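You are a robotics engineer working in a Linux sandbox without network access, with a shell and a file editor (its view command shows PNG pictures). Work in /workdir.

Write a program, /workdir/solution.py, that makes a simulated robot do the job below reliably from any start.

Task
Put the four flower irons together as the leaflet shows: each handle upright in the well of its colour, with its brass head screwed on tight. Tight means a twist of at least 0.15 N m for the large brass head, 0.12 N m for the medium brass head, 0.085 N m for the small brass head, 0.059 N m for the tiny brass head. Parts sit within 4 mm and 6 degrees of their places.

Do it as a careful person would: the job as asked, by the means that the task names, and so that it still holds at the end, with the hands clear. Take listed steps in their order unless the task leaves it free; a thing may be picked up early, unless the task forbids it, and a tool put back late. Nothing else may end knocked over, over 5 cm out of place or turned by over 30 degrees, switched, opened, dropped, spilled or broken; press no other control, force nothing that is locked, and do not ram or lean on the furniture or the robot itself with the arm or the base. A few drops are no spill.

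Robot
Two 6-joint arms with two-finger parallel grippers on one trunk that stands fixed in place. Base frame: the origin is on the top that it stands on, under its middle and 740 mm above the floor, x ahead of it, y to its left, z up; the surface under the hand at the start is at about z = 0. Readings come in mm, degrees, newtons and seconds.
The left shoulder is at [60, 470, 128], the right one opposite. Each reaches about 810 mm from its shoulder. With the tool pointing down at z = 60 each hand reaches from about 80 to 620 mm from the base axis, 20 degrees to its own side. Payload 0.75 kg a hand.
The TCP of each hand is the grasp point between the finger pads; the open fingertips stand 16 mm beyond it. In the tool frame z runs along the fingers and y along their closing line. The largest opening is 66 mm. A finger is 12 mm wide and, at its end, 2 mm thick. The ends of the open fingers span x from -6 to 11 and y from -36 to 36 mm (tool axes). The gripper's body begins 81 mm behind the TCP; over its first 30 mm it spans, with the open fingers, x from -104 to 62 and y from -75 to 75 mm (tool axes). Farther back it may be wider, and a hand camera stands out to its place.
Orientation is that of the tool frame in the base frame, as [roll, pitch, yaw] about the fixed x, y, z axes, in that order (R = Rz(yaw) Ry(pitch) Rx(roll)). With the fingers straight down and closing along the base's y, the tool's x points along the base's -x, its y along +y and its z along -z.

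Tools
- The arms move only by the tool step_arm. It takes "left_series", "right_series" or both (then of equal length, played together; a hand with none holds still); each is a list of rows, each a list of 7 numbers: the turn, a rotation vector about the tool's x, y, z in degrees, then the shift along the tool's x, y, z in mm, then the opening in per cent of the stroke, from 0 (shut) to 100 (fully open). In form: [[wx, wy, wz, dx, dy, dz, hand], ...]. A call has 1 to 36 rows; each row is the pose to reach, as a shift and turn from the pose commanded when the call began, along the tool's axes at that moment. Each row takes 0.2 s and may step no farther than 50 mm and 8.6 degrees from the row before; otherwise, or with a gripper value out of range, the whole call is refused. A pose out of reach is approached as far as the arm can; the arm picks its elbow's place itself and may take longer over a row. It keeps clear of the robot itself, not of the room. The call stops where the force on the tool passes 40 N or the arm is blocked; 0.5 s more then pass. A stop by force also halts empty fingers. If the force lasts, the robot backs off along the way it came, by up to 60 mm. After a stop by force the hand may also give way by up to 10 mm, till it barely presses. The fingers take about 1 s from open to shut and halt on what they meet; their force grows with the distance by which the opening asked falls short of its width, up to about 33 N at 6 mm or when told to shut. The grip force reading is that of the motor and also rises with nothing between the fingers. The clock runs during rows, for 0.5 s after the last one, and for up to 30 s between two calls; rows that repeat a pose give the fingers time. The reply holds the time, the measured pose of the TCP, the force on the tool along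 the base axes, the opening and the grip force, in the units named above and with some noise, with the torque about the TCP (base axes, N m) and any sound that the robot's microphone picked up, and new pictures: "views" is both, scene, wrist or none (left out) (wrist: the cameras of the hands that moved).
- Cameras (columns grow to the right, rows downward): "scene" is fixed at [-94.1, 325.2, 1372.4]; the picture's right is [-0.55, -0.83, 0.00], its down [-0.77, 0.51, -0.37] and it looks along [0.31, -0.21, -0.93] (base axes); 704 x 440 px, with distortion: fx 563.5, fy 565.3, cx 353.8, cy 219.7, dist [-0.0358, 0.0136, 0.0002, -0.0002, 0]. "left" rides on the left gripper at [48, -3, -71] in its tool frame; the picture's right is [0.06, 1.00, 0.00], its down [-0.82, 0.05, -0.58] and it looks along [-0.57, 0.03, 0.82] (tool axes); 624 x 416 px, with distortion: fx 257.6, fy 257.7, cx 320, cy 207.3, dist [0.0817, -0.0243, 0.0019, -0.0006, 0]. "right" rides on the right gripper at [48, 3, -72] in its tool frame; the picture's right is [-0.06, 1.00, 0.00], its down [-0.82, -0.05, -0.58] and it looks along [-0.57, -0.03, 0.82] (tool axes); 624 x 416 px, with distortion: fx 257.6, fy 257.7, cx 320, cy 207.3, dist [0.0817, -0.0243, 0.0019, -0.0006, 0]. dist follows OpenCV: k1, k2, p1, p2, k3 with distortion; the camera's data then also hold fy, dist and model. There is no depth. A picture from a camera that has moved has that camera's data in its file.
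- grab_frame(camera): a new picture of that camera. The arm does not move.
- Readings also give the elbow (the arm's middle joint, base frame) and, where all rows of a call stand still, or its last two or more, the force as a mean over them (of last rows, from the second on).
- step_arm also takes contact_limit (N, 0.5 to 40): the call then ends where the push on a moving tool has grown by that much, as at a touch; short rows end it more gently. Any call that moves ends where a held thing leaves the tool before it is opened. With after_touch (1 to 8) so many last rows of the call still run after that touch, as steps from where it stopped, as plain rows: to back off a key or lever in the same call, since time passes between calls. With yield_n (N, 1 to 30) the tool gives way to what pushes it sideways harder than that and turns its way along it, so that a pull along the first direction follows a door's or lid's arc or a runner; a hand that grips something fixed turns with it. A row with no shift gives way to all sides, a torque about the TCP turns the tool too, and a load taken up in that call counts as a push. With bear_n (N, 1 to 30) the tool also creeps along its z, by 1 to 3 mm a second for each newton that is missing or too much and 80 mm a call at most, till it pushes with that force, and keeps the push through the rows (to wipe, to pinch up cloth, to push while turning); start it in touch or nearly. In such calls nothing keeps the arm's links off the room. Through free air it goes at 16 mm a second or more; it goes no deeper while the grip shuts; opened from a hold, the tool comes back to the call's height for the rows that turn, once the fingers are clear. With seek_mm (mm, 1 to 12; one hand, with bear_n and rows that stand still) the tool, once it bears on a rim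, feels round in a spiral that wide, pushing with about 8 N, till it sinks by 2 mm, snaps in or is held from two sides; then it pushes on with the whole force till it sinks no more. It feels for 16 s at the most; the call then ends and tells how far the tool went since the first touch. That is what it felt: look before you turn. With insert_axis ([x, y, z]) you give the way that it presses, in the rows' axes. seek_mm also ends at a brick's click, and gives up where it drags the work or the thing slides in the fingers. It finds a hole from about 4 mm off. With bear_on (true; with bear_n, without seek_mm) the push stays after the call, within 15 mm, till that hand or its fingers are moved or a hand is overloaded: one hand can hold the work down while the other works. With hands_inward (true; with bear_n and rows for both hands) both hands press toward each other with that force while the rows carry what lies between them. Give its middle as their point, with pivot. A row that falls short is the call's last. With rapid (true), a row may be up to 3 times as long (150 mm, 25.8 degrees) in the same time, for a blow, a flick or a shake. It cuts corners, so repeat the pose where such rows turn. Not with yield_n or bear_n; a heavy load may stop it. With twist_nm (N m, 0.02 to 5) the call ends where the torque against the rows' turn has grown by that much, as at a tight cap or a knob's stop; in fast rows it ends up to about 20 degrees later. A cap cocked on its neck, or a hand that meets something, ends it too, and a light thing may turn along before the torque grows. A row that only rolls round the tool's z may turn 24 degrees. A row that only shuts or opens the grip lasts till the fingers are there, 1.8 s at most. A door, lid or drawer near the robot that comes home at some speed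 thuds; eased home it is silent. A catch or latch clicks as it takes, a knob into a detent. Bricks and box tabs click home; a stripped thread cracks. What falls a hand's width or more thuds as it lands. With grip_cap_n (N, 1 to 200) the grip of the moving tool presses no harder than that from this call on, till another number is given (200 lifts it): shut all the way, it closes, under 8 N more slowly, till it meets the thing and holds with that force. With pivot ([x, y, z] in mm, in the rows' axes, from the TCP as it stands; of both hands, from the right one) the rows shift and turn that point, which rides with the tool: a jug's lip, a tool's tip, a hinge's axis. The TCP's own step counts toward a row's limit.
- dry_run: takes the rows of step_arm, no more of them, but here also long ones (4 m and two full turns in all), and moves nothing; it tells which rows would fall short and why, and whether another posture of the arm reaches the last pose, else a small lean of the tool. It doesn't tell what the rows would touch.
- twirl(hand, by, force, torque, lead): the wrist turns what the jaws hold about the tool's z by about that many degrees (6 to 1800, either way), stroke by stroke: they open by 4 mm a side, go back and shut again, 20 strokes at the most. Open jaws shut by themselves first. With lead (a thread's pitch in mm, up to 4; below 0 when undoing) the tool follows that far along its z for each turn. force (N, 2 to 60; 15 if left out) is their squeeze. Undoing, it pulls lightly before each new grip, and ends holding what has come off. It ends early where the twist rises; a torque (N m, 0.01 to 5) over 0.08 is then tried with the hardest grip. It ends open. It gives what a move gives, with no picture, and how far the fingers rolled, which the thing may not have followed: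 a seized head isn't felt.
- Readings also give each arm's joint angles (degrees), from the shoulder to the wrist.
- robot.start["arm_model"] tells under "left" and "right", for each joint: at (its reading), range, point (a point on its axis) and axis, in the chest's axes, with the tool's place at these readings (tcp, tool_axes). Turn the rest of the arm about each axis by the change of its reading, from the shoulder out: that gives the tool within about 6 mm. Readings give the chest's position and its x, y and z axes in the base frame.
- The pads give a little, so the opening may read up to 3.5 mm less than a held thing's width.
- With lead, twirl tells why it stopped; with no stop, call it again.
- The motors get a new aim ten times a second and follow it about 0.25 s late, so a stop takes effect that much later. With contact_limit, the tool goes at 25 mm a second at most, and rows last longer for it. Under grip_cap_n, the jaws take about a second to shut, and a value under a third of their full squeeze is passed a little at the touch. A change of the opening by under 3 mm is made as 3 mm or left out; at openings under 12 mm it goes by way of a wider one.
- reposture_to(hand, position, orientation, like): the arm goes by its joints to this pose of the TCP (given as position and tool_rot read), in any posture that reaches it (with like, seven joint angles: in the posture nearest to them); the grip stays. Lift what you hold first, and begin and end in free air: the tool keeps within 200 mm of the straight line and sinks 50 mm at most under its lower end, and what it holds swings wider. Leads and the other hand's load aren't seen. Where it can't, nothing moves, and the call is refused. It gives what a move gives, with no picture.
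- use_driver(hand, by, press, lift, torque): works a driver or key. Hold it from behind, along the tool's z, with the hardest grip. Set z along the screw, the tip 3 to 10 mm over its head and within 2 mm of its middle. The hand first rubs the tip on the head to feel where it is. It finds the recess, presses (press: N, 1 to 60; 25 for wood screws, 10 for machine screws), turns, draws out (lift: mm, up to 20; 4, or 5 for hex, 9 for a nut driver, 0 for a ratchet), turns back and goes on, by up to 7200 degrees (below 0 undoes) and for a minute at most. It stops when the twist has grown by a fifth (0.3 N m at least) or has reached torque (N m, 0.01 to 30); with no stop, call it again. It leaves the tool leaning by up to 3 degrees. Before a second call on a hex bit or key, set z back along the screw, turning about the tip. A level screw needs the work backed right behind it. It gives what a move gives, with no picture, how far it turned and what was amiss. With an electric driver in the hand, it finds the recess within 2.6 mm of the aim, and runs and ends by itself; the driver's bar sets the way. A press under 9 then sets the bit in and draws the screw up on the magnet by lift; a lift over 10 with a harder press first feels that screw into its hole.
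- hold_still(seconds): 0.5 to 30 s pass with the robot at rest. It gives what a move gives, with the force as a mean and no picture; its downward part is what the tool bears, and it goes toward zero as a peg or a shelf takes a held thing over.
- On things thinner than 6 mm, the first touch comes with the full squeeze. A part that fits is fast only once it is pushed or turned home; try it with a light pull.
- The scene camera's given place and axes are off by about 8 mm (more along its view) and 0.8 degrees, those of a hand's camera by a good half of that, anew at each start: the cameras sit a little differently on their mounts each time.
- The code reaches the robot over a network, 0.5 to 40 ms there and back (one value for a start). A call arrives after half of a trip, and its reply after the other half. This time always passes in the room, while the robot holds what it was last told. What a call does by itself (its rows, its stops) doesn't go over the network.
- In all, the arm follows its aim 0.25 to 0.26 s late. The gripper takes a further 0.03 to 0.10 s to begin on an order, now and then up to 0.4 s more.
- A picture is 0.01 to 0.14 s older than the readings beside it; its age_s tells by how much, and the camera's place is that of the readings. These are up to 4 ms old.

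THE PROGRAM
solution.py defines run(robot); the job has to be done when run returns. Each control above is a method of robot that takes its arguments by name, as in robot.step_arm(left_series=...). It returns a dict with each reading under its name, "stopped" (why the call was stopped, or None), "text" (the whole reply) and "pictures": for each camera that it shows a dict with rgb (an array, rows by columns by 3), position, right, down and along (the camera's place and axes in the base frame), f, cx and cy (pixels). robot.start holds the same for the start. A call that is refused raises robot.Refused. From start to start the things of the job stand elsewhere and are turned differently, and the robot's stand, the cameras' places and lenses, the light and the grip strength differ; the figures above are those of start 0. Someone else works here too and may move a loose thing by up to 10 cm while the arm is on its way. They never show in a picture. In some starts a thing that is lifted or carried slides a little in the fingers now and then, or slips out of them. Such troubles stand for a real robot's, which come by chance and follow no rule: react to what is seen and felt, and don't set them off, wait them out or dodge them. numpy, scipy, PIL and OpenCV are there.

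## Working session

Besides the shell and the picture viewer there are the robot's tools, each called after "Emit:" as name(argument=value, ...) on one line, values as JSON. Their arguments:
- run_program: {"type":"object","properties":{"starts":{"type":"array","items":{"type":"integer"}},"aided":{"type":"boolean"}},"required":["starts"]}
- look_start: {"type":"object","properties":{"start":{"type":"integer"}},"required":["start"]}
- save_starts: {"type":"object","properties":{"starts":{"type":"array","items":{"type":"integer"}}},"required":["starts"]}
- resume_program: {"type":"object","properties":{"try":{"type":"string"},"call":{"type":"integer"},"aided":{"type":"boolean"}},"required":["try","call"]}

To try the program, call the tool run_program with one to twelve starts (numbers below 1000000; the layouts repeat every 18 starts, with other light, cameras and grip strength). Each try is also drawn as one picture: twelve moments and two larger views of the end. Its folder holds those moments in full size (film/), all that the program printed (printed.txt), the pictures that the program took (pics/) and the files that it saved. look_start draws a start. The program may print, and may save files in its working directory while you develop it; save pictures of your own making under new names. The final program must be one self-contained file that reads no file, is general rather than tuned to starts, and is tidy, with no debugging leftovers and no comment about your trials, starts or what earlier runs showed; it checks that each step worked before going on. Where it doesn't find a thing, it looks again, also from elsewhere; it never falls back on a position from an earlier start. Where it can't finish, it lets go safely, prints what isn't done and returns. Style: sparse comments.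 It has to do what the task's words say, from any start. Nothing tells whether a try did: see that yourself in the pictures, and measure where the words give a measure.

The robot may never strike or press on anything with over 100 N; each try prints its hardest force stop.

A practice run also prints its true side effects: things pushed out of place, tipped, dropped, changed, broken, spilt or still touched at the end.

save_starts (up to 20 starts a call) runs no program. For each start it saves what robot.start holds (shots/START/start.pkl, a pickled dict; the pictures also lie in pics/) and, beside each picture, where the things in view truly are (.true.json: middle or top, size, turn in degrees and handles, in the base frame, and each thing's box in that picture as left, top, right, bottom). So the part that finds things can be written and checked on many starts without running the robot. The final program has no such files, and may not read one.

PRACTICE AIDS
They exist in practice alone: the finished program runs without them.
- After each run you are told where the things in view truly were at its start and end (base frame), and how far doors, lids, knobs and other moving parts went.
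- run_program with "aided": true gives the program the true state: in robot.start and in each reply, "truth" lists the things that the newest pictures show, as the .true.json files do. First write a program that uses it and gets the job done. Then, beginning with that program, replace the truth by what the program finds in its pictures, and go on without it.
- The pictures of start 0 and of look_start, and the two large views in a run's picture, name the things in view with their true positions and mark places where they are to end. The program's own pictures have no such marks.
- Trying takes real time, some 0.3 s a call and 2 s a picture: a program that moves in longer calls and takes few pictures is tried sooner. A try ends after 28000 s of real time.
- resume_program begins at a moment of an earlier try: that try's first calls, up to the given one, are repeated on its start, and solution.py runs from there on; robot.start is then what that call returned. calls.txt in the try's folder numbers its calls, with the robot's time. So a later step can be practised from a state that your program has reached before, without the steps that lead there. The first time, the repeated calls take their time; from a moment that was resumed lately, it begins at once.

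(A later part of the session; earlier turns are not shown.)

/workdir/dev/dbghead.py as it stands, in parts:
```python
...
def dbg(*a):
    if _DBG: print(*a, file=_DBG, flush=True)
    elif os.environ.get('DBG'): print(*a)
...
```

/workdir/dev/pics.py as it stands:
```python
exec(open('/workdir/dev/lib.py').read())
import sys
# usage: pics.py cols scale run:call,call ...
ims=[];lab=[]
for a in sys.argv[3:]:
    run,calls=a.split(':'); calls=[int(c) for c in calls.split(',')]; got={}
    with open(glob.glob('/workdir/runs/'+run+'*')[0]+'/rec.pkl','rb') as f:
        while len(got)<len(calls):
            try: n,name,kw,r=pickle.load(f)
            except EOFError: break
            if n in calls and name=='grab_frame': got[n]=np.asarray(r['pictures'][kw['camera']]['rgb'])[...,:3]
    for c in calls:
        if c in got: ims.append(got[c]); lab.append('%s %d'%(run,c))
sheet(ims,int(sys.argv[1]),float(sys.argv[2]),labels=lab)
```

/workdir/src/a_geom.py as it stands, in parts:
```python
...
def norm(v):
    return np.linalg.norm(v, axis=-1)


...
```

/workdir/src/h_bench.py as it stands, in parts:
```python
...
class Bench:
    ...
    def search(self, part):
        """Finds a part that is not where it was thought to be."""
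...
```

```bash
cd /workdir; export OMP_NUM_THREADS=1; sed -n '226,227p;412,413p;456,520p' runs/040_start1008/dbg.txt | grep 'picture\|^#\|hold' | cut -c1-200; echo ------; n=$(grep -n 'passed its limit' runs/040_start1009/dbg.txt | head -1 | cut -d: -f1); sed -n "$((n-62)),$((n+22))p" runs/040_start1009/dbg.txt | grep -v refit | cut -c1-260
```

```text
   [call 94 picture {'camera': 'right'}]
   [call 195 picture {'camera': 'right'}]
   [call 219 picture {'camera': 'right'}]
    hold [ 2.5  -0.34  2.06] [-0.95 -0.02  0.31] slant 72.03378815586545 w 35.5 0.38333333333333336
# steady red handle left cost 1.1609401071232461 tool z [ 0.91  0.33 -0.26]
   [call 222 picture {'camera': 'left'}]
# hover cost 2.6 tool z [-0.32  0.9  -0.31]
   [call 227 picture {'camera': 'right'}]
    hold [ 2.56 -0.32  1.15] [-0.95 -0.01  0.31] slant 72.03374910312975 w 35.1 0.5
   [call 230 picture {'camera': 'right'}]
    hold [ 2.69 -0.3   0.87] [-0.95 -0.01  0.31] slant 72.0337400789646 w 35.1 0.4482758620689655
   [call 231 picture {'camera': 'left'}]
# TROUBLE the large head has shifted in the fingers 
#      rise 7.0 F [ 0.   0.4 -5.5] lift 0.1 holder 0.0
# lay down large head [ 397.91 -274.14   21.74]
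   [call 243 picture {'camera': 'right'}]
# pick large head right cost 1.4 axis [-0.95  0.    0.31] tool z [-0.06  0.05 -1.  ] 60.0
   [call 247 picture {'camera': 'right'}]
   [call 249 picture {'camera': 'right'}]
------
   right 3 rows at [329.93 -78.4  212.79] lag [  4.    -0.03 -12.29] F [3.5 3.9 0.9] w 30.2 0.1 t 1085.8  {'grip_cap_n': 200}
   right 7 rows at [328.66 -78.46 213.5 ] lag [  2.7   -0.13 -11.59] F [-0.3 -1.4 -1.6] w 30.2 0.0 t 1087.8  
   right 7 rows at [329.42 -77.48 213.89] lag [  3.5    0.87 -11.19] F [2.5 4.6 1. ] w 30.2 0.0 t 1089.8  
   right 1 rows at [329.13 -77.89 214.09] lag [  3.2    0.47 -10.99] F [3.2 3.5 0.8] w 30.2 0.0 t 1090.7  
   right 1 rows at [328.93 -77.38 214.19] lag [  3.     0.97 -10.89] F [1.8 3.  0.2] w 30.2 0.0 t 1091.5  
   right 1 rows at [329.22 -77.19 214.39] lag [  3.3    1.17 -10.69] F [4.  6.8 1.7] w 30.2 0.0 t 1092.2  
   right 1 rows at [328.54 -79.18 214.7 ] lag [  2.6   -0.83 -10.39] F [ 0.1 -1.9 -1.9] w 30.2 0.1 t 1092.9  
   right 2 rows at [328.62 -78.74 211.1 ] lag [-1.03  1.57 -3.22] F [1.6 3.3 2.4] w 30.2 0.0 t 1093.9  
     settle [-2.15 -0.39  1.1 ]
   right 1 rows at [329.95 -80.15 212.  ] lag [-2.34 -1.09 -4.3 ] F [-3.6 -4.1 -1.5] w 30.2 0.0 t 1094.7  
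     settle [-0.83 -1.83  2.  ]
   right 1 rows at [332.11 -77.65 210.99] lag [-1.18 -0.52 -3.71] F [-4.2 -5.7 -1.9] w 30.2 0.0 t 1095.5  
     settle [1.34 0.69 0.99]
   right 3 rows at [333.44 -77.54 211.29] lag [ 0.12 -0.42 -3.41] F [0.3 0.5 4.7] w 14.2 25.5 t 1097.0  {'grip_cap_n': 26}
   right 2 rows at [333.74 -79.56 211.29] lag [ 0.42 -2.42 -3.41] F [-4.1 -6.9 -0.2] w 14.2 25.6 t 1098.0  
       felt 0.02606295760441997
   right 2 rows at [333.74 -79.91 211.2 ] lag [ 0.42 -2.72 -3.51] F [-3.9 -6.6  0.8] w 14.2 25.0 t 1098.9  
       felt 0.026065109617716783
   right 2 rows at [333.96 -78.74 211.19] lag [ 0.62 -1.62 -3.51] F [-1.3 -1.   2. ] w 14.2 24.8 t 1099.8  
       felt 0.02702247359121704
   right 2 rows at [333.05 -78.05 211.  ] lag [-0.28 -0.92 -3.71] F [-2.8 -3.7  0.3] w 14.0 23.8 t 1100.9  
       felt 0.04691021791488245
   right 2 rows at [329.22 -73.36 212.69] lag [-4.08  3.78 -2.01] F [-1.   2.1  2. ] w 0.0 0.9 t 1101.9 stopped in row 2 (right hand): the held thing left the tool; the commanded pose is now the measured one 
# TROUBLE the right arm stopped in row 2 (right hand): the held thing left the tool 
   right 3 rows at [329.03 -73.07 212.59] lag [-0.2  0.3 -0.1] F [1.5 3.6 1.4] w 18.0 0.0 t 1103.2  {'grip_cap_n': 200}
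   right 3 rows at [328.79 -74.74 254.67] lag [-3.64  1.11  0.5 ] F [-5.2 -6.6 -3.2] w 18.0 0.1 t 1104.5  
   left 3 rows at [329.57 -78.67 112.78] lag [0.1 0.  0. ] F [-0.9  1.5  0.5] w 43.9 0.1 t 1105.8  {'grip_cap_n': 200}
   left 4 rows at [290.27 -80.12 127.21] lag [ 1.8  -0.91 -7.23] F [  1.5 -10.6  -2.4] w 43.9 0.0 t 1107.1  
   left 20 rows at [197.53 403.57 299.58] lag [-1.78  2.65  1.67] F [ 0.3 -1.3  2. ] w 43.9 0.1 t 1112.1  
   right 10 rows at [ 194.61 -404.58  303.78] lag [-3.37 -1.94  1.97] F [0.7 1.5 2.7] w 18.0 0.1 t 1114.7  
=== checkpoint step call 751
# tighten tiny head right cost 1.9844067160670347 tool z [-0. -0. -1.]
# steady yellow handle left cost 2.1502389065503538 tool z [ 0.97  0.   -0.26]
   left 3 rows at [198.21 402.88 298.55] lag [-1.08  1.95  0.67] F [1.1 0.2 2.1] w 48.1 0.1 t 1116.4  {'grip_cap_n': 200}
   left 22 rows at [267.74 -87.45 126.48] lag [-0.17 -0.39  9.29] F [-0.9 -1.9  2.3] w 48.1 0.0 t 1121.4  
   [call 754 picture {'camera': 'left'}]
   left 7 rows at [327.1  -77.1  108.72] lag [-1.6   1.51  2.25] F [-1.4  9.7  1.2] w 48.1 0.0 t 1123.5  
     settle [-1.47  1.27 -3.76]
   left 1 rows at [327.48 -78.04 110.18] lag [-2.65  1.09  0.78] F [-1.3  7.9  0.4] w 48.1 0.0 t 1124.2  
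     settle [-1.09  0.33 -2.3 ]
   left 3 rows at [327.92 -78.94 112.39] lag [-2.25  0.09  2.98] F [-1.4  3.8  1.3] w 26.1 32.7 t 1125.7  {'grip_cap_n': 200}
   right 3 rows at [ 194.29 -405.76  302.99] lag [-3.67 -3.14  1.17] F [1.7 1.2 2. ] w 30.1 0.1 t 1127.1  {'grip_cap_n': 200}
   right 31 rows at [327.36 -64.94 233.68] lag [ 0.39 -1.83  2.43] F [-5.3 -7.2 -3.5] w 30.1 0.2 t 1133.8  
   [call 760 picture {'camera': 'right'}]
   right 1 rows at [327.76 -63.85 233.58] lag [ 0.79 -0.73  2.33] F [-1.8 -1.6 -0.2] w 30.1 0.1 t 1134.8  
   right 1 rows at [327.66 -63.84 233.58] lag [ 0.69 -0.73  2.33] F [-3.7 -5.7 -2.6] w 30.1 0.2 t 1135.5  
   right 1 rows at [327.35 -64.25 233.78] lag [ 0.39 -1.13  2.53] F [-4.8 -7.  -4. ] w 30.1 0.0 t 1136.3  
   right 1 rows at [327.86 -63.27 233.97] lag [ 0.89 -0.13  2.73] F [-0.8 -0.5  0. ] w 30.1 0.1 t 1137.0  
   right 4 rows at [330.02 -71.5  225.65] lag [-10.23  11.58  11.92] F [ 1.6  9.1 12.2] w 29.3 0.2 t 1138.4  
     settle [-9.35  8.53 15.65]
   right 3 rows at [331.45 -73.18 225.46] lag [-17.96  18.97  35.32] F [-2.1  7.7 27.4] w 29.0 0.1 t 1139.5  
     settle [-7.95  6.88 15.46]
   right 3 rows at [333.45 -76.65 225.36] lag [-22.92  24.05  58.31] F [-9.   2.1 35.7] w 28.3 0.0 t 1140.6  
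     settle [-5.96  3.33 15.36]
   right 3 rows at [336.1  -83.02 225.07] lag [-20.32  17.65  58.01] F [1.7 2.1 0.9] w 10.8 0.0 t 1141.7 stopped in row 1 (right hand): the force on the tool passed its limit at 46 N (the readings are from after the stop); the commanded pose is now the measure
# TROUBLE the right arm stopped in row 1 (right hand): the force on the tool passed its limit at 46 N (the readings are from after the stop) 
   right 3 rows at [335.6  -83.53 225.18] lag [-0.5 -0.5  0.1] F [-0.5  0.9 -1.1] w 28.8 0.1 t 1143.0  {'grip_cap_n': 200}
   right 5 rows at [339.15 -86.79 209.39] lag [-1.   -1.81  0.87] F [-4.8 -6.6 -3.3] w 28.8 0.0 t 1144.7  
   left 3 rows at [329.67 -81.93 112.14] lag [ 0.1 -0.1  0. ] F [0.1 2.6 1.1] w 44.1 0.1 t 1146.0  {'grip_cap_n': 200}
   left 3 rows at [292.38 -84.27 120.16] lag [ 1.53 -1.37 -7.71] F [ 0.7 -9.4 -1.7] w 44.1 0.1 t 1147.1  
   left 23 rows at [197.   403.81 297.64] lag [ 2.17  0.8  -2.28] F [ 0.6 -1.7  2.8] w 44.1 0.0 t 1153.2  
   right 35 rows at [ 197.59 -401.88  307.96] lag [-1.15 -1.25  5.4 ] F [2.  1.4 1.5] w 28.8 0.0 t 1160.9  
=== checkpoint step call 774
# tighten tiny head right cost 2.1112518911188434 tool z [-0. -0. -1.]
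# steady yellow handle left cost 2.381086279122584 tool z [ 0.98 -0.17 -0.12]
   left 3 rows at [196.07 405.12 296.25] lag [ 1.27  2.1  -3.68] F [1.9 0.2 1. ] w 48.1 0.1 t 1162.6  {'grip_cap_n': 200}
   left 22 rows at [262.96 -81.04 117.85] lag [-0.98 -0.09  6.78] F [ 0.  -1.3  1.9] w 48.1 0.1 t 1167.6  
   [call 777 picture {'camera': 'left'}]
   left 7 rows at [331.22 -75.61 110.49] lag [-0.3   2.32  2.63] F [-0.7  6.   1.2] w 48.1 0.0 t 1169.6  
     settle [ 1.08  1.59 -1.2 ]
   left 3 rows at [331.54 -76.67 110.12] lag [0.   1.22 2.23] F [-1.5  7.1  2. ] w 26.3 33.6 t 1171.2  {'grip_cap_n': 200}
   right 3 rows at [ 197.12 -402.59  307.17] lag [-1.65 -1.95  4.6 ] F [1.3 1.8 1.3] w 28.8 0.0 t 1172.3  {'grip_cap_n': 200}
   right 31 rows at [329.12 -71.2  235.4 ] lag [-0.35 -3.68  2.93] F [-3.7 -5.6 -2.3] w 28.8 0.1 t 1179.1  
   [call 782 picture {'camera': 'right'}]
```

```bash
cd /workdir; export OMP_NUM_THREADS=1; python3 dev/pics.py 2 1 040_start1008:94,195,219,230 ; grep -h '    hold' runs/040_*/dbg.txt runs/038_*/dbg.txt | awk '{w=$(NF-1); s=$NF; k=(w>33)?"large":(w>24)?"med/handle27":(w>18.5)?"20":(w>12)?"tiny":"stem"; print k, s}' | sort -k1,1 -k2,2n | awk '{a[$1]=a[$1]" "sprintf("%.2f",$2); n[$1]++} END{for(k in a) print k, n[k], substr(a[k],1,200)}'
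```

```text
tiny 87  0.23 0.49 0.50 0.51 0.51 0.51 0.53 0.53 0.53 0.54 0.55 0.56 0.56 0.57 0.58 0.58 0.59 0.59 0.59 0.59 0.60 0.61 0.61 0.61 0.61 0.62 0.62 0.62 0.62 0.64 0.64 0.64 0.64 0.64 0.65 0.65 0.66 0.66 0.66 0.66
large 78  0.26 0.26 0.26 0.26 0.28 0.30 0.33 0.35 0.38 0.44 0.45 0.47 0.50 0.51 0.51 0.52 0.53 0.53 0.57 0.59 0.60 0.60 0.61 0.62 0.62 0.62 0.63 0.64 0.65 0.65 0.66 0.66 0.67 0.67 0.68 0.68 0.69 0.71 0.71 0.74
med/handle27 62  0.40 0.53 0.53 0.58 0.60 0.62 0.62 0.62 0.63 0.64 0.64 0.64 0.64 0.65 0.66 0.66 0.66 0.66 0.66 0.66 0.67 0.68 0.69 0.71 0.71 0.73 0.74 0.75 0.76 0.77 0.77 0.77 0.78 0.78 0.79 0.80 0.80 0.81 0.81 0.82
stem 4  0.65 0.69 1.00 1.00
20 258  0.42 0.44 0.45 0.52 0.53 0.53 0.53 0.54 0.55 0.55 0.56 0.57 0.57 0.57 0.58 0.58 0.58 0.58 0.58 0.59 0.59 0.59 0.59 0.59 0.59 0.60 0.60 0.61 0.61 0.61 0.62 0.62 0.62 0.62 0.62 0.62 0.62 0.62 0.62 0.63
```

View /tmp/a.png

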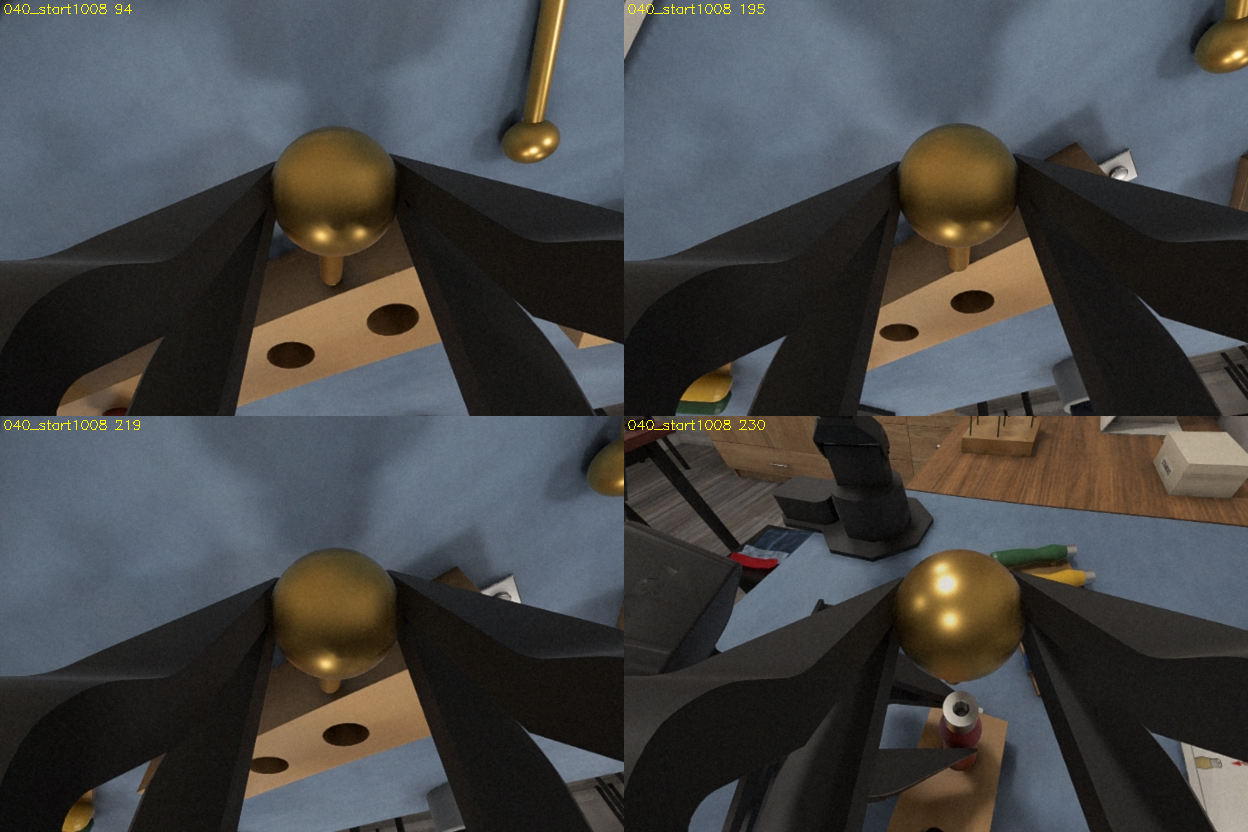

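```bash
cd /workdir; cat > /tmp/st.py <<'E'
import glob,re,numpy as np
num=lambda s:np.array([float(x) for x in s.split()])
rows=[]
for f in sorted(glob.glob('runs/03[389]_*/dbg.txt')+glob.glob('runs/04*/dbg.txt')):
    step='';F=None;k=0
    for i,l in enumerate(open(f)):
        if l.startswith('# '): step=l.split()[1]
        m=re.search(r' F \[([^\]]*)\] w',l)
        if m: F=num(m[1])
        m=re.match(r'\s+settle \[([^\]]*)\]',l)
        if m:
            d=num(m[1]); n=np.linalg.norm(d); rows.append((F@d/max(n,1e-6),n,np.linalg.norm(F),step,f[5:-8],i+1,d))
print(len(rows))
print('force along miss'); 
for r in sorted(rows,key=lambda r:-r[0])[:22]: print('%.1f miss %.1f |F| %.1f'%r[:3],*r[3:])
print('miss')
for r in sorted(rows,key=lambda r:-r[1])[:22]: print('%.1f miss %.1f |F| %.1f'%r[:3],*r[3:])
# free moves with high force
hi=[]
for f in sorted(glob.glob('runs/03[389]_*/dbg.txt')+glob.glob('runs/04*/dbg.txt')):
    step=''
    for i,l in enumerate(open(f)):
        if l.startswith('# '): step=l.split()[1]
        m=re.search(r' F \[([^\]]*)\] w',l)
        if m: hi.append((np.linalg.norm(num(m[1])),step,f[5:-8],i+1))
a=np.array([h[0] for h in hi]); print(len(a),np.percentile(a,[50,90,99,99.9]))
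for h in sorted(hi,reverse=True)[:25]: print('%.1f'%h[0],*h[1:])
E
python3 /tmp/st.py
```

```text
3731
force along miss
36.2 miss 16.8 |F| 36.9 steady 040_start1009 1674 [-5.96  3.33 15.36]
26.4 miss 18.7 |F| 28.5 steady 040_start1009 1672 [-7.95  6.88 15.46]
15.3 miss 4.2 |F| 15.8 pick 040_start1013 537 [-2.71  0.17  3.18]
12.6 miss 20.1 |F| 15.3 steady 040_start1009 1670 [-9.35  8.53 15.65]
12.3 miss 4.2 |F| 12.5 pick 040_start1013 539 [-2.61  0.17  3.28]
11.8 miss 3.9 |F| 12.1 pick 040_start1013 541 [-1.69  0.22  3.47]
11.7 miss 5.5 |F| 12.3 pick 040_start1015 828 [2.28 1.41 4.79]
11.2 miss 1.3 |F| 13.2 stroke 039_start310 1155 [0.06 0.87 0.95]
11.2 miss 0.9 |F| 12.4 stroke 039_start311 610 [ 0.18  0.83 -0.26]
11.1 miss 3.5 |F| 12.6 pick 038_start208 219 [-1.17  2.06  2.53]
10.6 miss 0.9 |F| 12.1 stroke 033_start103 756 [-0.72 -0.53 -0.07]
10.5 miss 3.4 |F| 11.7 pick 038_start208 217 [-1.17  1.96  2.53]
10.2 miss 2.0 |F| 11.1 pick 040_start1010 957 [ 0.08 -0.66  1.89]
10.2 miss 1.3 |F| 10.2 steady 033_start104 1208 [0.01 1.25 0.02]
10.1 miss 2.0 |F| 11.0 steady 039_start310 1091 [ 0.92  1.78 -0.24]
10.0 miss 4.3 |F| 10.2 steady 039_start312 1054 [ 2.27 -3.61  0.72]
10.0 miss 2.0 |F| 10.5 pick 040_start1010 955 [ 0.08 -0.66  1.89]
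9.9 miss 3.5 |F| 10.8 pick 038_start208 215 [-1.17  1.96  2.63]
9.8 miss 1.2 |F| 10.5 stroke 040_start1016 665 [-0.08  1.09 -0.45]
9.8 miss 6.2 |F| 10.5 pick 040_start1015 824 [1.58 2.92 5.26]
9.4 miss 1.3 |F| 9.5 stroke 040_start1008 1789 [-0.04 -1.32 -0.21]
9.4 miss 2.9 |F| 9.6 stroke 038_start216 733 [-0.86  2.39 -1.39]
miss
12.6 miss 20.1 |F| 15.3 steady 040_start1009 1670 [-9.35  8.53 15.65]
26.4 miss 18.7 |F| 28.5 steady 040_start1009 1672 [-7.95  6.88 15.46]
36.2 miss 16.8 |F| 36.9 steady 040_start1009 1674 [-5.96  3.33 15.36]
1.2 miss 13.7 |F| 1.3 steady 039_start309 335 [ 3.26  0.37 13.35]
1.8 miss 13.0 |F| 2.0 hover 038_start211 946 [-1.71 -5.3  11.7 ]
-0.3 miss 12.3 |F| 7.3 steady 038_start210 596 [ -1.5   -1.25 -12.15]
0.1 miss 12.2 |F| 11.6 gauge 039_start210 298 [ 1.63  2.55 11.83]
1.5 miss 11.3 |F| 13.4 hover 040_start1014 264 [ 3.81 -4.39 -9.7 ]
-0.0 miss 11.3 |F| 5.2 gauge 039_start210 300 [ 0.09  2.3  11.05]
-0.9 miss 10.8 |F| 6.5 gauge 039_start210 302 [ 0.53  2.55 10.43]
0.8 miss 10.6 |F| 5.1 hover 040_start1016 1169 [ 1.01  0.26 10.57]
0.9 miss 10.4 |F| 11.0 hover 040_start1013 1399 [2.28 2.12 9.96]
-2.3 miss 10.2 |F| 2.7 steady 039_start309 337 [  0.25  -1.38 -10.09]
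-0.8 miss 10.2 |F| 1.0 gauge 040_start1012 261 [-1.04 -1.16 10.06]
2.4 miss 10.0 |F| 3.1 hover 033_start104 1165 [ 1.97 -0.67  9.82]
-1.2 miss 10.0 |F| 7.3 hover 040_start1016 1248 [ 1.02 -1.35  9.81]
-1.1 miss 9.8 |F| 5.6 steady 038_start211 737 [-1.45  1.82  9.53]
-6.0 miss 9.7 |F| 13.6 hover 039_start312 306 [-0.09 -2.88  9.27]
-0.2 miss 9.6 |F| 0.9 gauge 039_start312 322 [-0.74  0.1   9.62]
3.6 miss 9.4 |F| 13.6 hover 038_start215 239 [ 1.14 -0.47 -9.27]
3.8 miss 9.3 |F| 10.3 steady 039_start210 1143 [-1.02  0.77 -9.21]
1.7 miss 9.2 |F| 1.8 hover 033_start106 925 [-0.38 -2.61  8.85]
20742 [ 3.86975446  9.00655316 12.40576869 15.20631935]
36.9 steady 040_start1009 1673
28.5 steady 040_start1009 1671
17.7 rise 038_start214 1278
17.1 pick 033_start101 960
17.0 pecked 040_start1016 1436
16.9 rise 038_start211 1406
16.5 stroke 038_start213 1494
16.3 rise 033_start106 1296
16.1 rise 038_start210 566
15.9 rise 033_start107 1461
15.8 gauge 033_start105 1284
15.8 pick 040_start1013 536
15.7 stroke 038_start211 820
15.5 rise 038_start211 283
15.5 stroke 038_start210 1455
15.4 stroke 039_start309 767
15.4 stroke 038_start213 1490
15.3 steady 040_start1009 1669
15.3 stroke 038_start216 1101
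15.2 pecked 038_start214 1276
15.2 rise 033_start104 1319
15.2 rise 039_start310 1429
15.1 gauge 038_start216 288
15.0 stroke 038_start211 774
14.9 stroke 040_start1012 1006
```

```bash
cd /workdir; n=$(grep -n 'TROUBLE the yellow' runs/040_start1016/dbg.txt | head -1 | cut -d: -f1); sed -n "$((n-130)),$((n))p" runs/040_start1016/dbg.txt | grep 'picture\|^#\|hold\|butt' | cut -c1-170; echo; grep -n '^#' runs/040_start1015/dbg.txt | grep -A60 'pick yellow' | grep -v 'rise' | cut -c1-170 | head -64
```

```text
   [call 530 picture {'camera': 'right'}]
    butt [-0.38  3.53 12.47] [-0.02 -0.04  1.  ]
    butt [ 1.04 -2.03 -2.51]
   [call 534 picture {'camera': 'left'}]
    hold [63.47  0.7  43.11] [-0.88 -0.   -0.47] slant 117.99259402234219 w 21.8 0.7037037037037037
   [call 535 picture {'camera': 'right'}]
    butt [-1.41  1.73 13.97] [0.04 0.02 1.  ]
    butt [ 3.71 -2.88 -1.85]
   [call 540 picture {'camera': 'left'}]
    hold [65.36  1.2  39.59] [-0.91 -0.01 -0.41] slant 114.42677248632374 w 21.8 0.775
   [call 541 picture {'camera': 'right'}]
    butt [-5.01  0.62  6.2 ] [ 0.07 -0.03  1.  ]
    butt [ 2.84 -3.53 -1.35]
   [call 545 picture {'camera': 'left'}]
    hold [66.32  1.3  37.2 ] [-0.93 -0.01 -0.38] slant 112.04466348293833 w 21.9 0.8227848101265823
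   [call 546 picture {'camera': 'right'}]
    butt [-2.76  1.73  2.82] [ 0.04 -0.03  1.  ]
    butt [ 2.86  1.86 -3.03]
   [call 550 picture {'camera': 'left'}]
    hold [66.7   1.16 36.4 ] [-0.93 -0.01 -0.37] slant 111.45848751364557 w 21.9 0.8354430379746836
   [call 551 picture {'camera': 'right'}]
    butt [-0.36  1.59 14.06] [-0.01 -0.04  1.  ]
    butt [-3.24 -1.55 -2.18]
   [call 555 picture {'camera': 'left'}]
    hold [66.38  1.21 36.89] [-0.93 -0.01 -0.37] slant 111.73389463934691 w 21.8 0.810126582278481
   [call 556 picture {'camera': 'right'}]
    butt [-3.46 -0.58 13.72] [0.   0.01 1.  ]
    butt [ 5.65 -3.92 -1.76]
   [call 561 picture {'camera': 'left'}]
    hold [67.51  1.41 35.2 ] [-0.94 -0.01 -0.34] slant 109.92098643010259 w 21.9 0.7721518987341772
   [call 562 picture {'camera': 'right'}]
    butt [ -4.71 -10.1    3.4 ] [0.1  0.12 0.99]
    butt [ 2.1   2.07 -2.45]
   [call 567 picture {'camera': 'left'}]
    hold [67.88  1.36 31.94] [-0.96 -0.01 -0.29] slant 106.73942824592622 w 21.9 0.8333333333333334
   [call 568 picture {'camera': 'right'}]
    butt [ 1.1  15.37 13.16] [ 0.   -0.14  0.99]
    butt [-1.71 -6.22 -1.07]
   [call 573 picture {'camera': 'left'}]
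    hold [68.04  1.3  30.87] [-0.96 -0.01 -0.27] slant 105.96157126568869 w 21.9 0.8333333333333334
   [call 574 picture {'camera': 'right'}]
# TROUBLE the yellow handle does not go into its well 

1179:# pick yellow handle left cost 0.5 axis [-0.87 -0.   -0.5 ] tool z [-0.5  -0.02 -0.87] 42.8
1200:# TROUBLE the yellow handle sits badly in the fingers 
1201:# lay down yellow handle [ 83.43 236.78  22.29]
1213:# pick yellow handle left cost 0.8 axis [-0.87  0.   -0.5 ] tool z [ 0.43  0.25 -0.87] 42.8
1238:# hover cost 5.3 tool z [ 0.82 -0.3  -0.48]
1275:# confirm yellow handle (array([ 0.34,  1.25, -0.66]), np.float64(0.5393042380372732))
1277:# pick tiny head right cost 1.2 axis [-0.91 -0.    0.42] tool z [-0.4   0.81 -0.42] 38.0
1294:# steady yellow handle left cost 3.3568500162576917 tool z [ 0.81 -0.3  -0.5 ]
1302:# hover cost 1.3 tool z [-0.65  0.63 -0.42]
1324:#   gauge [ 3.93 -2.16 15.91] bore [ 239.94 -127.8   139.81] clues 3 res 1.4 tilt 1.6 
1338:#      pecked [-2.11  7.86  0.35]
1358:#   gauge [10.17 -8.78 16.51] bore [ 228.19 -127.37  135.5 ] clues 3 res 8.7 tilt 6.6 
1375:#   gauge [17.18 -7.56 20.94] bore [ 213.21 -119.68  127.37] clues 3 res 9.8 tilt 0.9 
1392:#   gauge [ 9.72  1.41 14.33] bore [ 216.84 -120.57  129.98] clues 3 res 3.4 tilt 0.9 
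1407:#      pecked [ -3.62  -0.53 -18.74]
1427:#   gauge [ 8.67 -3.29 13.36] bore [ 217.2  -120.53  129.96] clues 3 res 2.5 tilt 1.4 
1442:#      pecked [  0.16  -0.26 -18.1 ]
1462:#   gauge [ 9.95  0.3  14.69] bore [ 217.03 -120.33  129.94] clues 3 res 3.2 tilt 0.9 
1478:#      pecked [ -4.3   -1.66 -12.42]
1498:#   gauge [10.78  0.49 16.02] bore [ 215.4  -120.78  129.18] clues 3 res 4.7 tilt 0.3 
1513:#      pecked [  1.69  -2.3  -18.13]
1533:#   gauge [ 4.6  -1.31 10.56] bore [ 223.01 -120.7   133.35] clues 3 res 2.2 tilt 0.4 
1544:#      pecked [  1.39  -0.89 -19.45]
1564:#   gauge [ 4.78 -1.59 11.83] bore [ 222.93 -120.66  133.01] clues 3 res 2.6 tilt 0.5 
1580:#      pecked [ -2.1   -1.62 -12.99]
1600:#   gauge [10.17  1.74 14.99] bore [ 216.26 -121.08  129.06] clues 3 res 5.0 tilt 1.0 
1617:#      pecked [  3.31   1.2  -13.23]
1637:#   gauge [12.05 -1.8  15.21] bore [ 215.92 -120.57  128.95] clues 3 res 4.4 tilt 0.8 
1652:#      pecked [  1.15  -0.42 -17.41]
1672:#   gauge [13.7   0.06 16.61] bore [ 215.01 -120.93  129.14] clues 3 res 4.9 tilt 0.4 
1685:#      pecked [ -1.66   1.09 -19.34]
1705:#   gauge [12.03  0.3  14.37] bore [ 216.33 -121.53  129.27] clues 3 res 4.9 tilt 0.5 
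1720:#      pecked [  0.92  -1.24 -17.45]
1740:#   gauge [ 5.43 -1.58 12.17] bore [ 223.79 -121.87  132.95] clues 3 res 3.1 tilt 1.5 
1753:#      pecked [ -0.85  -1.47 -18.08]
1773:#   gauge [11.64  0.32 16.86] bore [ 214.93 -121.33  128.17] clues 3 res 6.4 tilt 1.3 
1788:#      pecked [ -1.5    0.26 -18.49]
1808:#   gauge [3.68 0.13 9.55] bore [ 225.3  -122.31  134.48] clues 3 res 3.3 tilt 0.8 
1825:#      pecked [  2.85   1.14 -13.24]
1829:# TROUBLE the tiny head does not go into its handle 
1837:# lay down tiny head [ 150.35 -275.1    18.41]
1848:# pick tiny head right cost 2.4 axis [-0.98  0.    0.17] tool z [ 0.   -0.07 -1.  ] 29.0
1864:# steady yellow handle left cost 3.419037895949965 tool z [ 0.81 -0.3  -0.5 ]
1874:# hover cost 1.4 tool z [-0.43  0.88 -0.18]
1895:#   gauge [-1.65  3.16 13.4 ] bore [ 240.73 -128.84  140.42] clues 3 res 0.4 tilt 3.2 
1911:#      pecked [ 0.14  1.75 -5.4 ]
1930:# confirm tiny head (array([-2.29,  2.17, -1.81]), np.float64(0.6688434525681882))
1932:# tighten tiny head right cost 1.440273685471959 tool z [ 0.  0. -1.]
```

```bash
cd /workdir; export OMP_NUM_THREADS=1; sed -n '1340,1394p' runs/040_start1015/dbg.txt | cut -c1-170; c=$(sed -n '1340,1394p' runs/040_start1015/dbg.txt | grep picture | sed 's/.*call \([0-9]*\).*/\1/' | sed -n '1,2p;5,6p' | paste -sd,); python3 dev/pics.py 3 0.75 040_start1015:$c 040_start1016:530,556
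```

```text
   right 3 rows at [ 240.97 -132.05  223.94] lag [ 0.22  0.01 -9.28] F [-0.4  1.1 -3.3] w 14.3 32.9 t 930.4  
#      rise 14.1 F [-0.4  1.1 -3.3] lift -0.0 holder 0.0
   right 7 rows at [ 245.11 -134.97  220.28] lag [ 1.4  -1.53 -2.38] F [-4.1 -2.4 -0.4] w 14.3 33.0 t 932.3  
     settle [-2.46 -1.16 -1.57]
   [call 623 picture {'camera': 'right'}]
      refit tiny head 10 shift [ 1.25 -0.07 -0.47] axis [ 0.13 -3.63 -0.05] 69 0.93
    hold [ 2.14 -0.07  9.24] [-0.91 -0.07  0.4 ] slant 66.18513111245886 w 14.3 0.9324324324324325
   [call 624 picture {'camera': 'left'}]
      refit tiny head 10 shift [ 0.7  -0.2   0.75] axis [ 0.22 -1.87  0.12] 20 0.67
      refit tiny head 10 shift [-0.15  0.26 -0.4 ] axis [ 3.02 -3.54  0.2 ] 31 1.0
      refit tiny head 10 shift [-1.59 -0.78  0.08] axis [-8.89  6.26  1.25] 8 0.42
      refit tiny head 10 shift [-0.14  0.19 -0.47] axis [ 2.91 -3.41  0.18] 32 1.0
      refit tiny head 10 shift [-2.43 -4.92  1.91] axis [-2.69  7.17  0.3 ] 13 0.57
      refit tiny head 10 shift [-0.16  0.23 -0.47] axis [ 2.94 -3.45  0.19] 31 1.0
      refit tiny head 10 shift [-2.38 -4.76  1.81] axis [-2.86  7.05  0.31] 14 0.61
      refit yellow handle 10 shift [ 1.22 -0.59  0.79] axis [ 1.42  0.59 -0.01] 34 0.57
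      refit yellow handle 26 shift [ 1.19 -0.56  0.8 ] axis [ 1.59  0.53 -0.01] 34 0.57
      bore [-6.5 -6. ] 0.34
#   gauge [10.17 -8.78 16.51] bore [ 228.19 -127.37  135.5 ] clues 3 res 8.7 tilt 6.6 
   right 5 rows at [ 236.19 -133.45  216.45] lag [ 2.32  1.88 -5.36] F [ 5.1  3.  -0.9] w 14.3 32.9 t 934.3  
     settle [1.92 0.4  0.91]
   [call 626 picture {'camera': 'right'}]
      refit tiny head 10 shift [-0.07  0.06  0.14] axis [ 0.01 -0.05  0.01] 64 0.86
    hold [ 2.08 -0.    9.38] [-0.94 -0.07  0.32] slant 71.09625863143383 w 14.3 0.8648648648648649
   [call 627 picture {'camera': 'left'}]
      refit tiny head 10 shift [ 0.1  -0.21  0.2 ] axis [-0.06 -0.16 -0.  ] 27 1.0
      refit tiny head 10 shift [ 0.1  -0.21  0.21] axis [-0.05 -0.16  0.  ] 27 1.0
      refit tiny head 10 shift [-0.53 -3.19  2.34] axis [-0.57  3.8   0.12] 8 0.32
      refit tiny head 10 shift [0.17 0.03 0.24] axis [-0.11 -0.45  0.  ] 27 1.0
      refit tiny head 10 shift [ 0.12 -0.07  0.18] axis [-0.12 -0.3   0.  ] 27 1.0
      refit tiny head 10 shift [ 0.12 -0.14  0.19] axis [-0.1  -0.23  0.  ] 27 1.0
      refit tiny head 10 shift [1.12 0.11 1.63] axis [-1.57 -0.34  0.01] 15 0.6
      refit yellow handle 10 shift [ 1.51 -0.66  0.8 ] axis [ 1.24  0.78 -0.01] 35 0.58
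      refit yellow handle 26 shift [ 1.48 -0.66  0.79] axis [ 1.19  0.79 -0.01] 35 0.58
      bore [-6.5 -3. ] 0.42
#   gauge [17.18 -7.56 20.94] bore [ 213.21 -119.68  127.37] clues 3 res 9.8 tilt 0.9 
   right 2 rows at [ 233.3  -126.75  212.14] lag [ 2.77 -0.29  0.34] F [0.6 0.5 1.8] w 14.3 32.8 t 935.7  
     settle [-0.36  0.09 -0.26]
   [call 629 picture {'camera': 'right'}]
      refit tiny head 10 shift [ 0.06 -0.04 -0.23] axis [-0.01  0.23  0.01] 64 0.86
    hold [ 2.13 -0.04  9.15] [-0.95 -0.07  0.32] slant 71.52064654833299 w 14.3 0.8648648648648649
   [call 630 picture {'camera': 'left'}]
      refit tiny head 10 shift [-0.98 -0.12 -1.02] axis [-1.01  0.59  0.01] 24 0.96
      refit tiny head 10 shift [ 1.71 -4.49  1.17] axis [21.16 -4.36  4.29] 11 0.31
      refit tiny head 10 shift [-0.98 -0.12 -1.01] axis [-1.    0.58  0.01] 24 0.96
      refit tiny head 10 shift [ 0.43 -1.12  0.15] axis [ 5.46 -3.47  0.36] 3 0.09
      refit tiny head 10 shift [ 0.09 -0.22  0.01] axis [ 1.89 -0.52  0.04] 11 0.39
      refit tiny head 10 shift [-1.   -0.13 -1.02] axis [-1.    0.6   0.01] 24 0.96
      refit tiny head 10 shift [0.21 0.23 3.49] axis [-2.89  0.38  0.06] 11 0.52
      refit yellow handle 10 shift [ 1.49 -0.61  0.83] axis [ 1.7   0.62 -0.01] 32 0.53
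      refit yellow handle 26 shift [ 1.67 -0.73  0.92] axis [ 1.6   0.53 -0.01] 33 0.55
      bore [-5.75 -6.75] 0.35
#   gauge [ 9.72  1.41 14.33] bore [ 216.84 -120.57  129.98] clues 3 res 3.4 tilt 0.9 
   right 1 rows at [ 233.12 -127.64  204.77] lag [ 2.46 -0.1   2.22] F [ 1.1 -0.1  2. ] w 14.3 32.8 t 936.8  
     settle [-0.62 -0.59  1.38]
```

View /tmp/a.png

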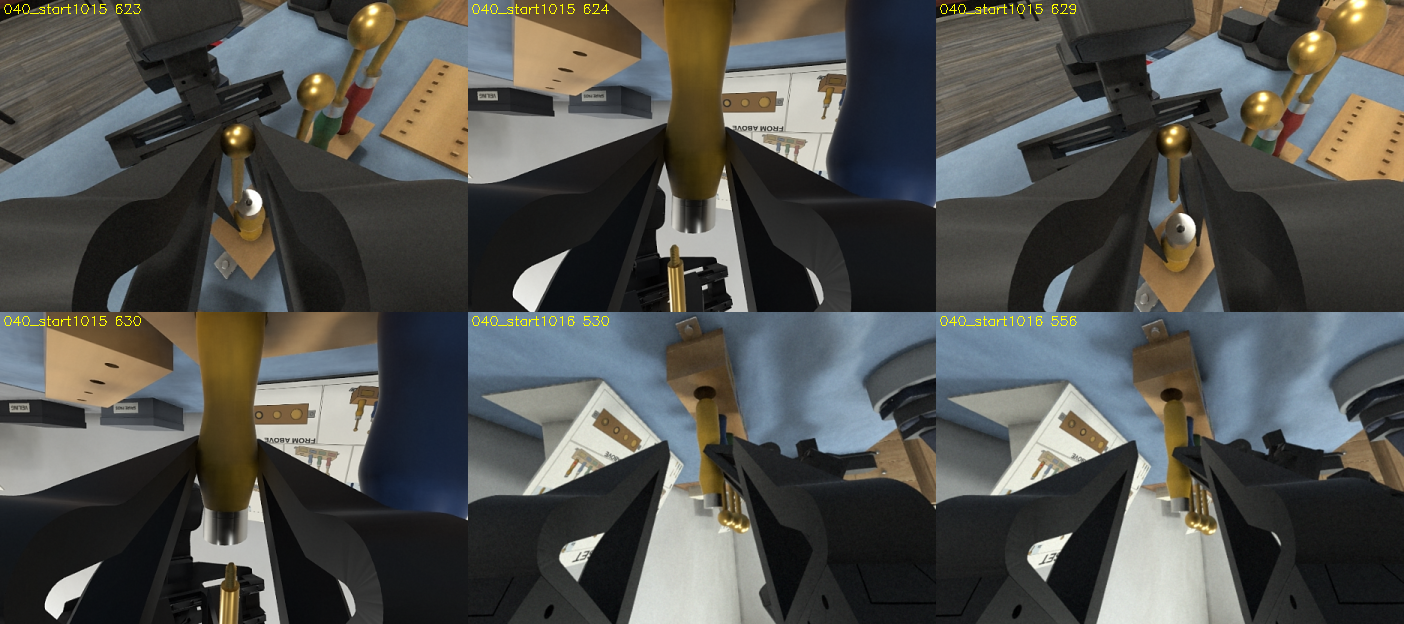

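```bash
cd /workdir; export OMP_NUM_THREADS=1; cat > /tmp/bs.py <<'E'
import glob,re,numpy as np
num=lambda s:np.array([float(x) for x in s.split()])
R=[]
for f in sorted(glob.glob('runs/03[389]_*/dbg.txt')+glob.glob('runs/04*/dbg.txt')):
    L=open(f).read().split('\n'); first=True
    for i,l in enumerate(L):
        if l.startswith('# hover'): first=True
        m=re.match(r'\s+bore \[([^\]]*)\] ([\d.]+)',l)
        if m:
            g=re.search(r'gauge \[([^\]]*)\] bore \[([^\]]*)\] clues (\d) res ([\d.]+)',L[i+1])
            if not g: continue
            t=re.search(r'TRUE \[([^\]]*)\]',L[i+1])
            err=np.linalg.norm((num(g[1])-num(t[1]))[:2]) if t else np.nan
            R.append((float(m[2]),float(g[4]),int(g[3]),np.abs(num(m[1])).max(),err,first,'1015' in f)); first=False
R=np.array(R,float); print(len(R))
for lo,hi in((0,.3),(.3,.4),(.4,.5),(.5,.6),(.6,.8),(.8,2)):
    for flag in(0,1):
        S=R[(R[:,0]>lo)&(R[:,0]<=hi)&(R[:,6]==flag)]
        if len(S): print(lo,hi,'1015' if flag else '    ',len(S),'res',np.percentile(S[:,1],[50,90,100]).round(1),'shift',np.percentile(S[:,3],[50,90,100]).round(1),'err',np.nanpercentile(S[:,4],[50,90,100]).round(1) if np.isfinite(S[:,4]).any() else '')
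print('first shift',np.percentile(R[R[:,5]==1,3],[50,90,99,100]))
print(R[(R[:,1]>2.5)&(R[:,6]==0)].round(2))
E
python3 /tmp/bs.py 2>/dev/null;  n=$(grep -n 'call 530 pic' runs/040_start1016/dbg.txt | cut -d: -f1); sed -n "$((n-6)),$((n+42))p" runs/040_start1016/dbg.txt | grep -v 'refit yellow handle [12]. shift.*xx' | awk '/refit/{c++; if(c>1&&prev~/refit/)next} {prev=$0; print}' | cut -c1-150
```

```text
202
0 0.3      2 res [0.3 0.5 0.5] shift [2.2 4.  4.5] err [2.3 2.3 2.3]
0.3 0.4      10 res [1.2 3.2 3.6] shift [2.6 5.4 7.2] err [1.9 3.5 3.5]
0.3 0.4 1015 10 res [4.6 5.4 8.7] shift [7.  7.8 8. ] err 
0.4 0.5      6 res [0.8 3.  4.2] shift [1.6 4.4 5. ] err [1.5 2.9 3.7]
0.4 0.5 1015 6 res [2.6 8.1 9.8] shift [6.8 7.4 7.8] err 
0.5 0.6      7 res [1.1 2.3 3.5] shift [2.8 5.5 6.2] err [1.8 3.8 4.5]
0.6 0.8      56 res [0.6 1.2 3.1] shift [1.8 4.  6. ] err [1.2 2.3 4.3]
0.6 0.8 1015 2 res [0.6 0.8 0.8] shift [2.  2.6 2.8] err 
0.8 2      101 res [0.7 1.2 3.7] shift [1.8 3.  5.8] err [1.  2.4 3.7]
0.8 2 1015 2 res [0.8 1.1 1.2] shift [1.5 2.3 2.5] err 
first shift [1.75  3.75  5.325 5.75 ]
[[0.4  3.6  3.   4.   3.36 0.   0.  ]
 [0.36 2.9  3.   7.25 1.4  0.   0.  ]
 [0.65 3.1  3.   4.5  4.26 0.   0.  ]
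 [0.54 3.5  3.   6.25 4.5  0.   0.  ]
 [0.36 3.1  3.   3.5  0.63 1.   0.  ]
 [0.41 4.2  3.   3.75 1.46 1.   0.  ]
 [0.37 3.2  3.   5.25 0.75 0.   0.  ]
 [1.16 3.   3.   0.75 2.24 1.   0.  ]
 [1.12 3.7  3.   3.    nan 1.   0.  ]
 [1.19 2.6  3.   5.75  nan 0.   0.  ]]
      refit yellow handle 10 shift [ 0.13 -0.1   0.12] axis [ 0.41 -0.12 -0.72] 62 0.77
    hold [62.87  0.59 45.12] [-0.86 -0.   -0.5 ] slant 120.2415181526309 w 21.8 0.7654320987654321
   left 3 rows at [ 273.34 -127.26  139.17] lag [ -3.33  -2.42 -12.79] F [-0.9 -9.8 -0.5] w 21.8 31.9 t 782.2  
   right 14 rows at [ 252.03 -246.31  184.75] lag [ 0.58 -1.11  2.88] F [ 0.3 -1.8  2. ] w 35.5 0.1 t 785.7  
   [call 530 picture {'camera': 'right'}]
      refit yellow handle 10 shift [-1.17 -0.59  0.29] axis [-1.43 -1.76 -0.05] 65 0.72
    butt [-0.38  3.53 12.47] [-0.02 -0.04  1.  ]
   left 2 rows at [ 275.52 -127.08  131.15] lag [ -3.26  -2.22 -16.69] F [-0.2 -9.4 -1.7] w 21.8 31.6 t 786.7  
     settle [-0.29  1.03 -2.71]
   left 4 rows at [ 276.3  -128.29  124.26] lag [-3.07 -2.44  6.52] F [-0.5 -1.5  5.6] w 21.8 32.2 t 788.3  
    butt [ 1.04 -2.03 -2.51]
   left 6 rows at [ 276.48 -125.76  140.62] lag [ -2.81  -0.32 -20.32] F [ 0.6 -0.1 -3.6] w 21.8 32.1 t 790.0  
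   [call 534 picture {'camera': 'left'}]
      refit yellow handle 10 shift [-1.09  0.82  1.58] axis [-1.69  1.92  2.89] 57 0.7
    hold [63.47  0.7  43.11] [-0.88 -0.   -0.47] slant 117.99259402234219 w 21.8 0.7037037037037037
   [call 535 picture {'camera': 'right'}]
      refit yellow handle 10 shift [-0.99  1.19  0.03] axis [-1.27  0.14  0.06] 71 0.79
    butt [-1.41  1.73 13.97] [0.04 0.02 1.  ]
   left 3 rows at [ 276.19 -128.06  144.05] lag [ 2.45  2.7  -0.28] F [0.1 5.1 0.7] w 21.8 31.3 t 791.4  
     settle [ 1.01  0.26 10.57]
   left 2 rows at [ 274.92 -129.18  130.96] lag [ 2.94  2.43 -2.91] F [ 0.  10.1 -0.7] w 21.8 32.0 t 792.3  
     settle [-0.03  0.21 -2.5 ]
   left 3 rows at [ 276.31 -131.03  124.36] lag [ 5.2   0.19 12.87] F [-0.3 -1.6  8.9] w 21.8 32.1 t 793.5  
    butt [ 3.71 -2.88 -1.85]
   left 6 rows at [ 274.01 -131.03  132.75] lag [  2.65  -0.03 -22.01] F [ 0.2  0.  -3.3] w 21.8 32.4 t 795.2  
   [call 540 picture {'camera': 'left'}]
      refit yellow handle 10 shift [-0.69 -1.06  1.65] axis [-2.18 -0.35  4.32] 62 0.78
    hold [65.36  1.2  39.59] [-0.91 -0.01 -0.41] slant 114.42677248632374 w 21.8 0.775
   [call 541 picture {'camera': 'right'}]
      refit yellow handle 10 shift [-0.95  1.22 -0.12] axis [-0.71  0.33  0.06] 68 0.76
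    butt [-5.01  0.62  6.2 ] [ 0.07 -0.03  1.  ]
   left 3 rows at [ 274.33 -131.43  133.56] lag [ 4.03  0.83 -8.72] F [ 1.2 -6.8 -0.3] w 21.8 32.0 t 796.6  
     settle [ 0.1  -0.04  0.34]
   left 4 rows at [ 274.86 -132.3   124.65] lag [ 4.96  0.49 16.4 ] F [-0.4  4.9  7.5] w 21.8 32.0 t 798.0  
    butt [ 2.84 -3.53 -1.35]
   left 6 rows at [ 273.31 -129.9   129.45] lag [ -0.84  -1.63 -21.9 ] F [ 0.2 -0.3 -3.4] w 21.9 31.8 t 799.8  
   [call 545 picture {'camera': 'left'}]
      refit yellow handle 10 shift [-0.93 -1.07  1.37] axis [-1.26 -0.31  2.88] 65 0.82
```

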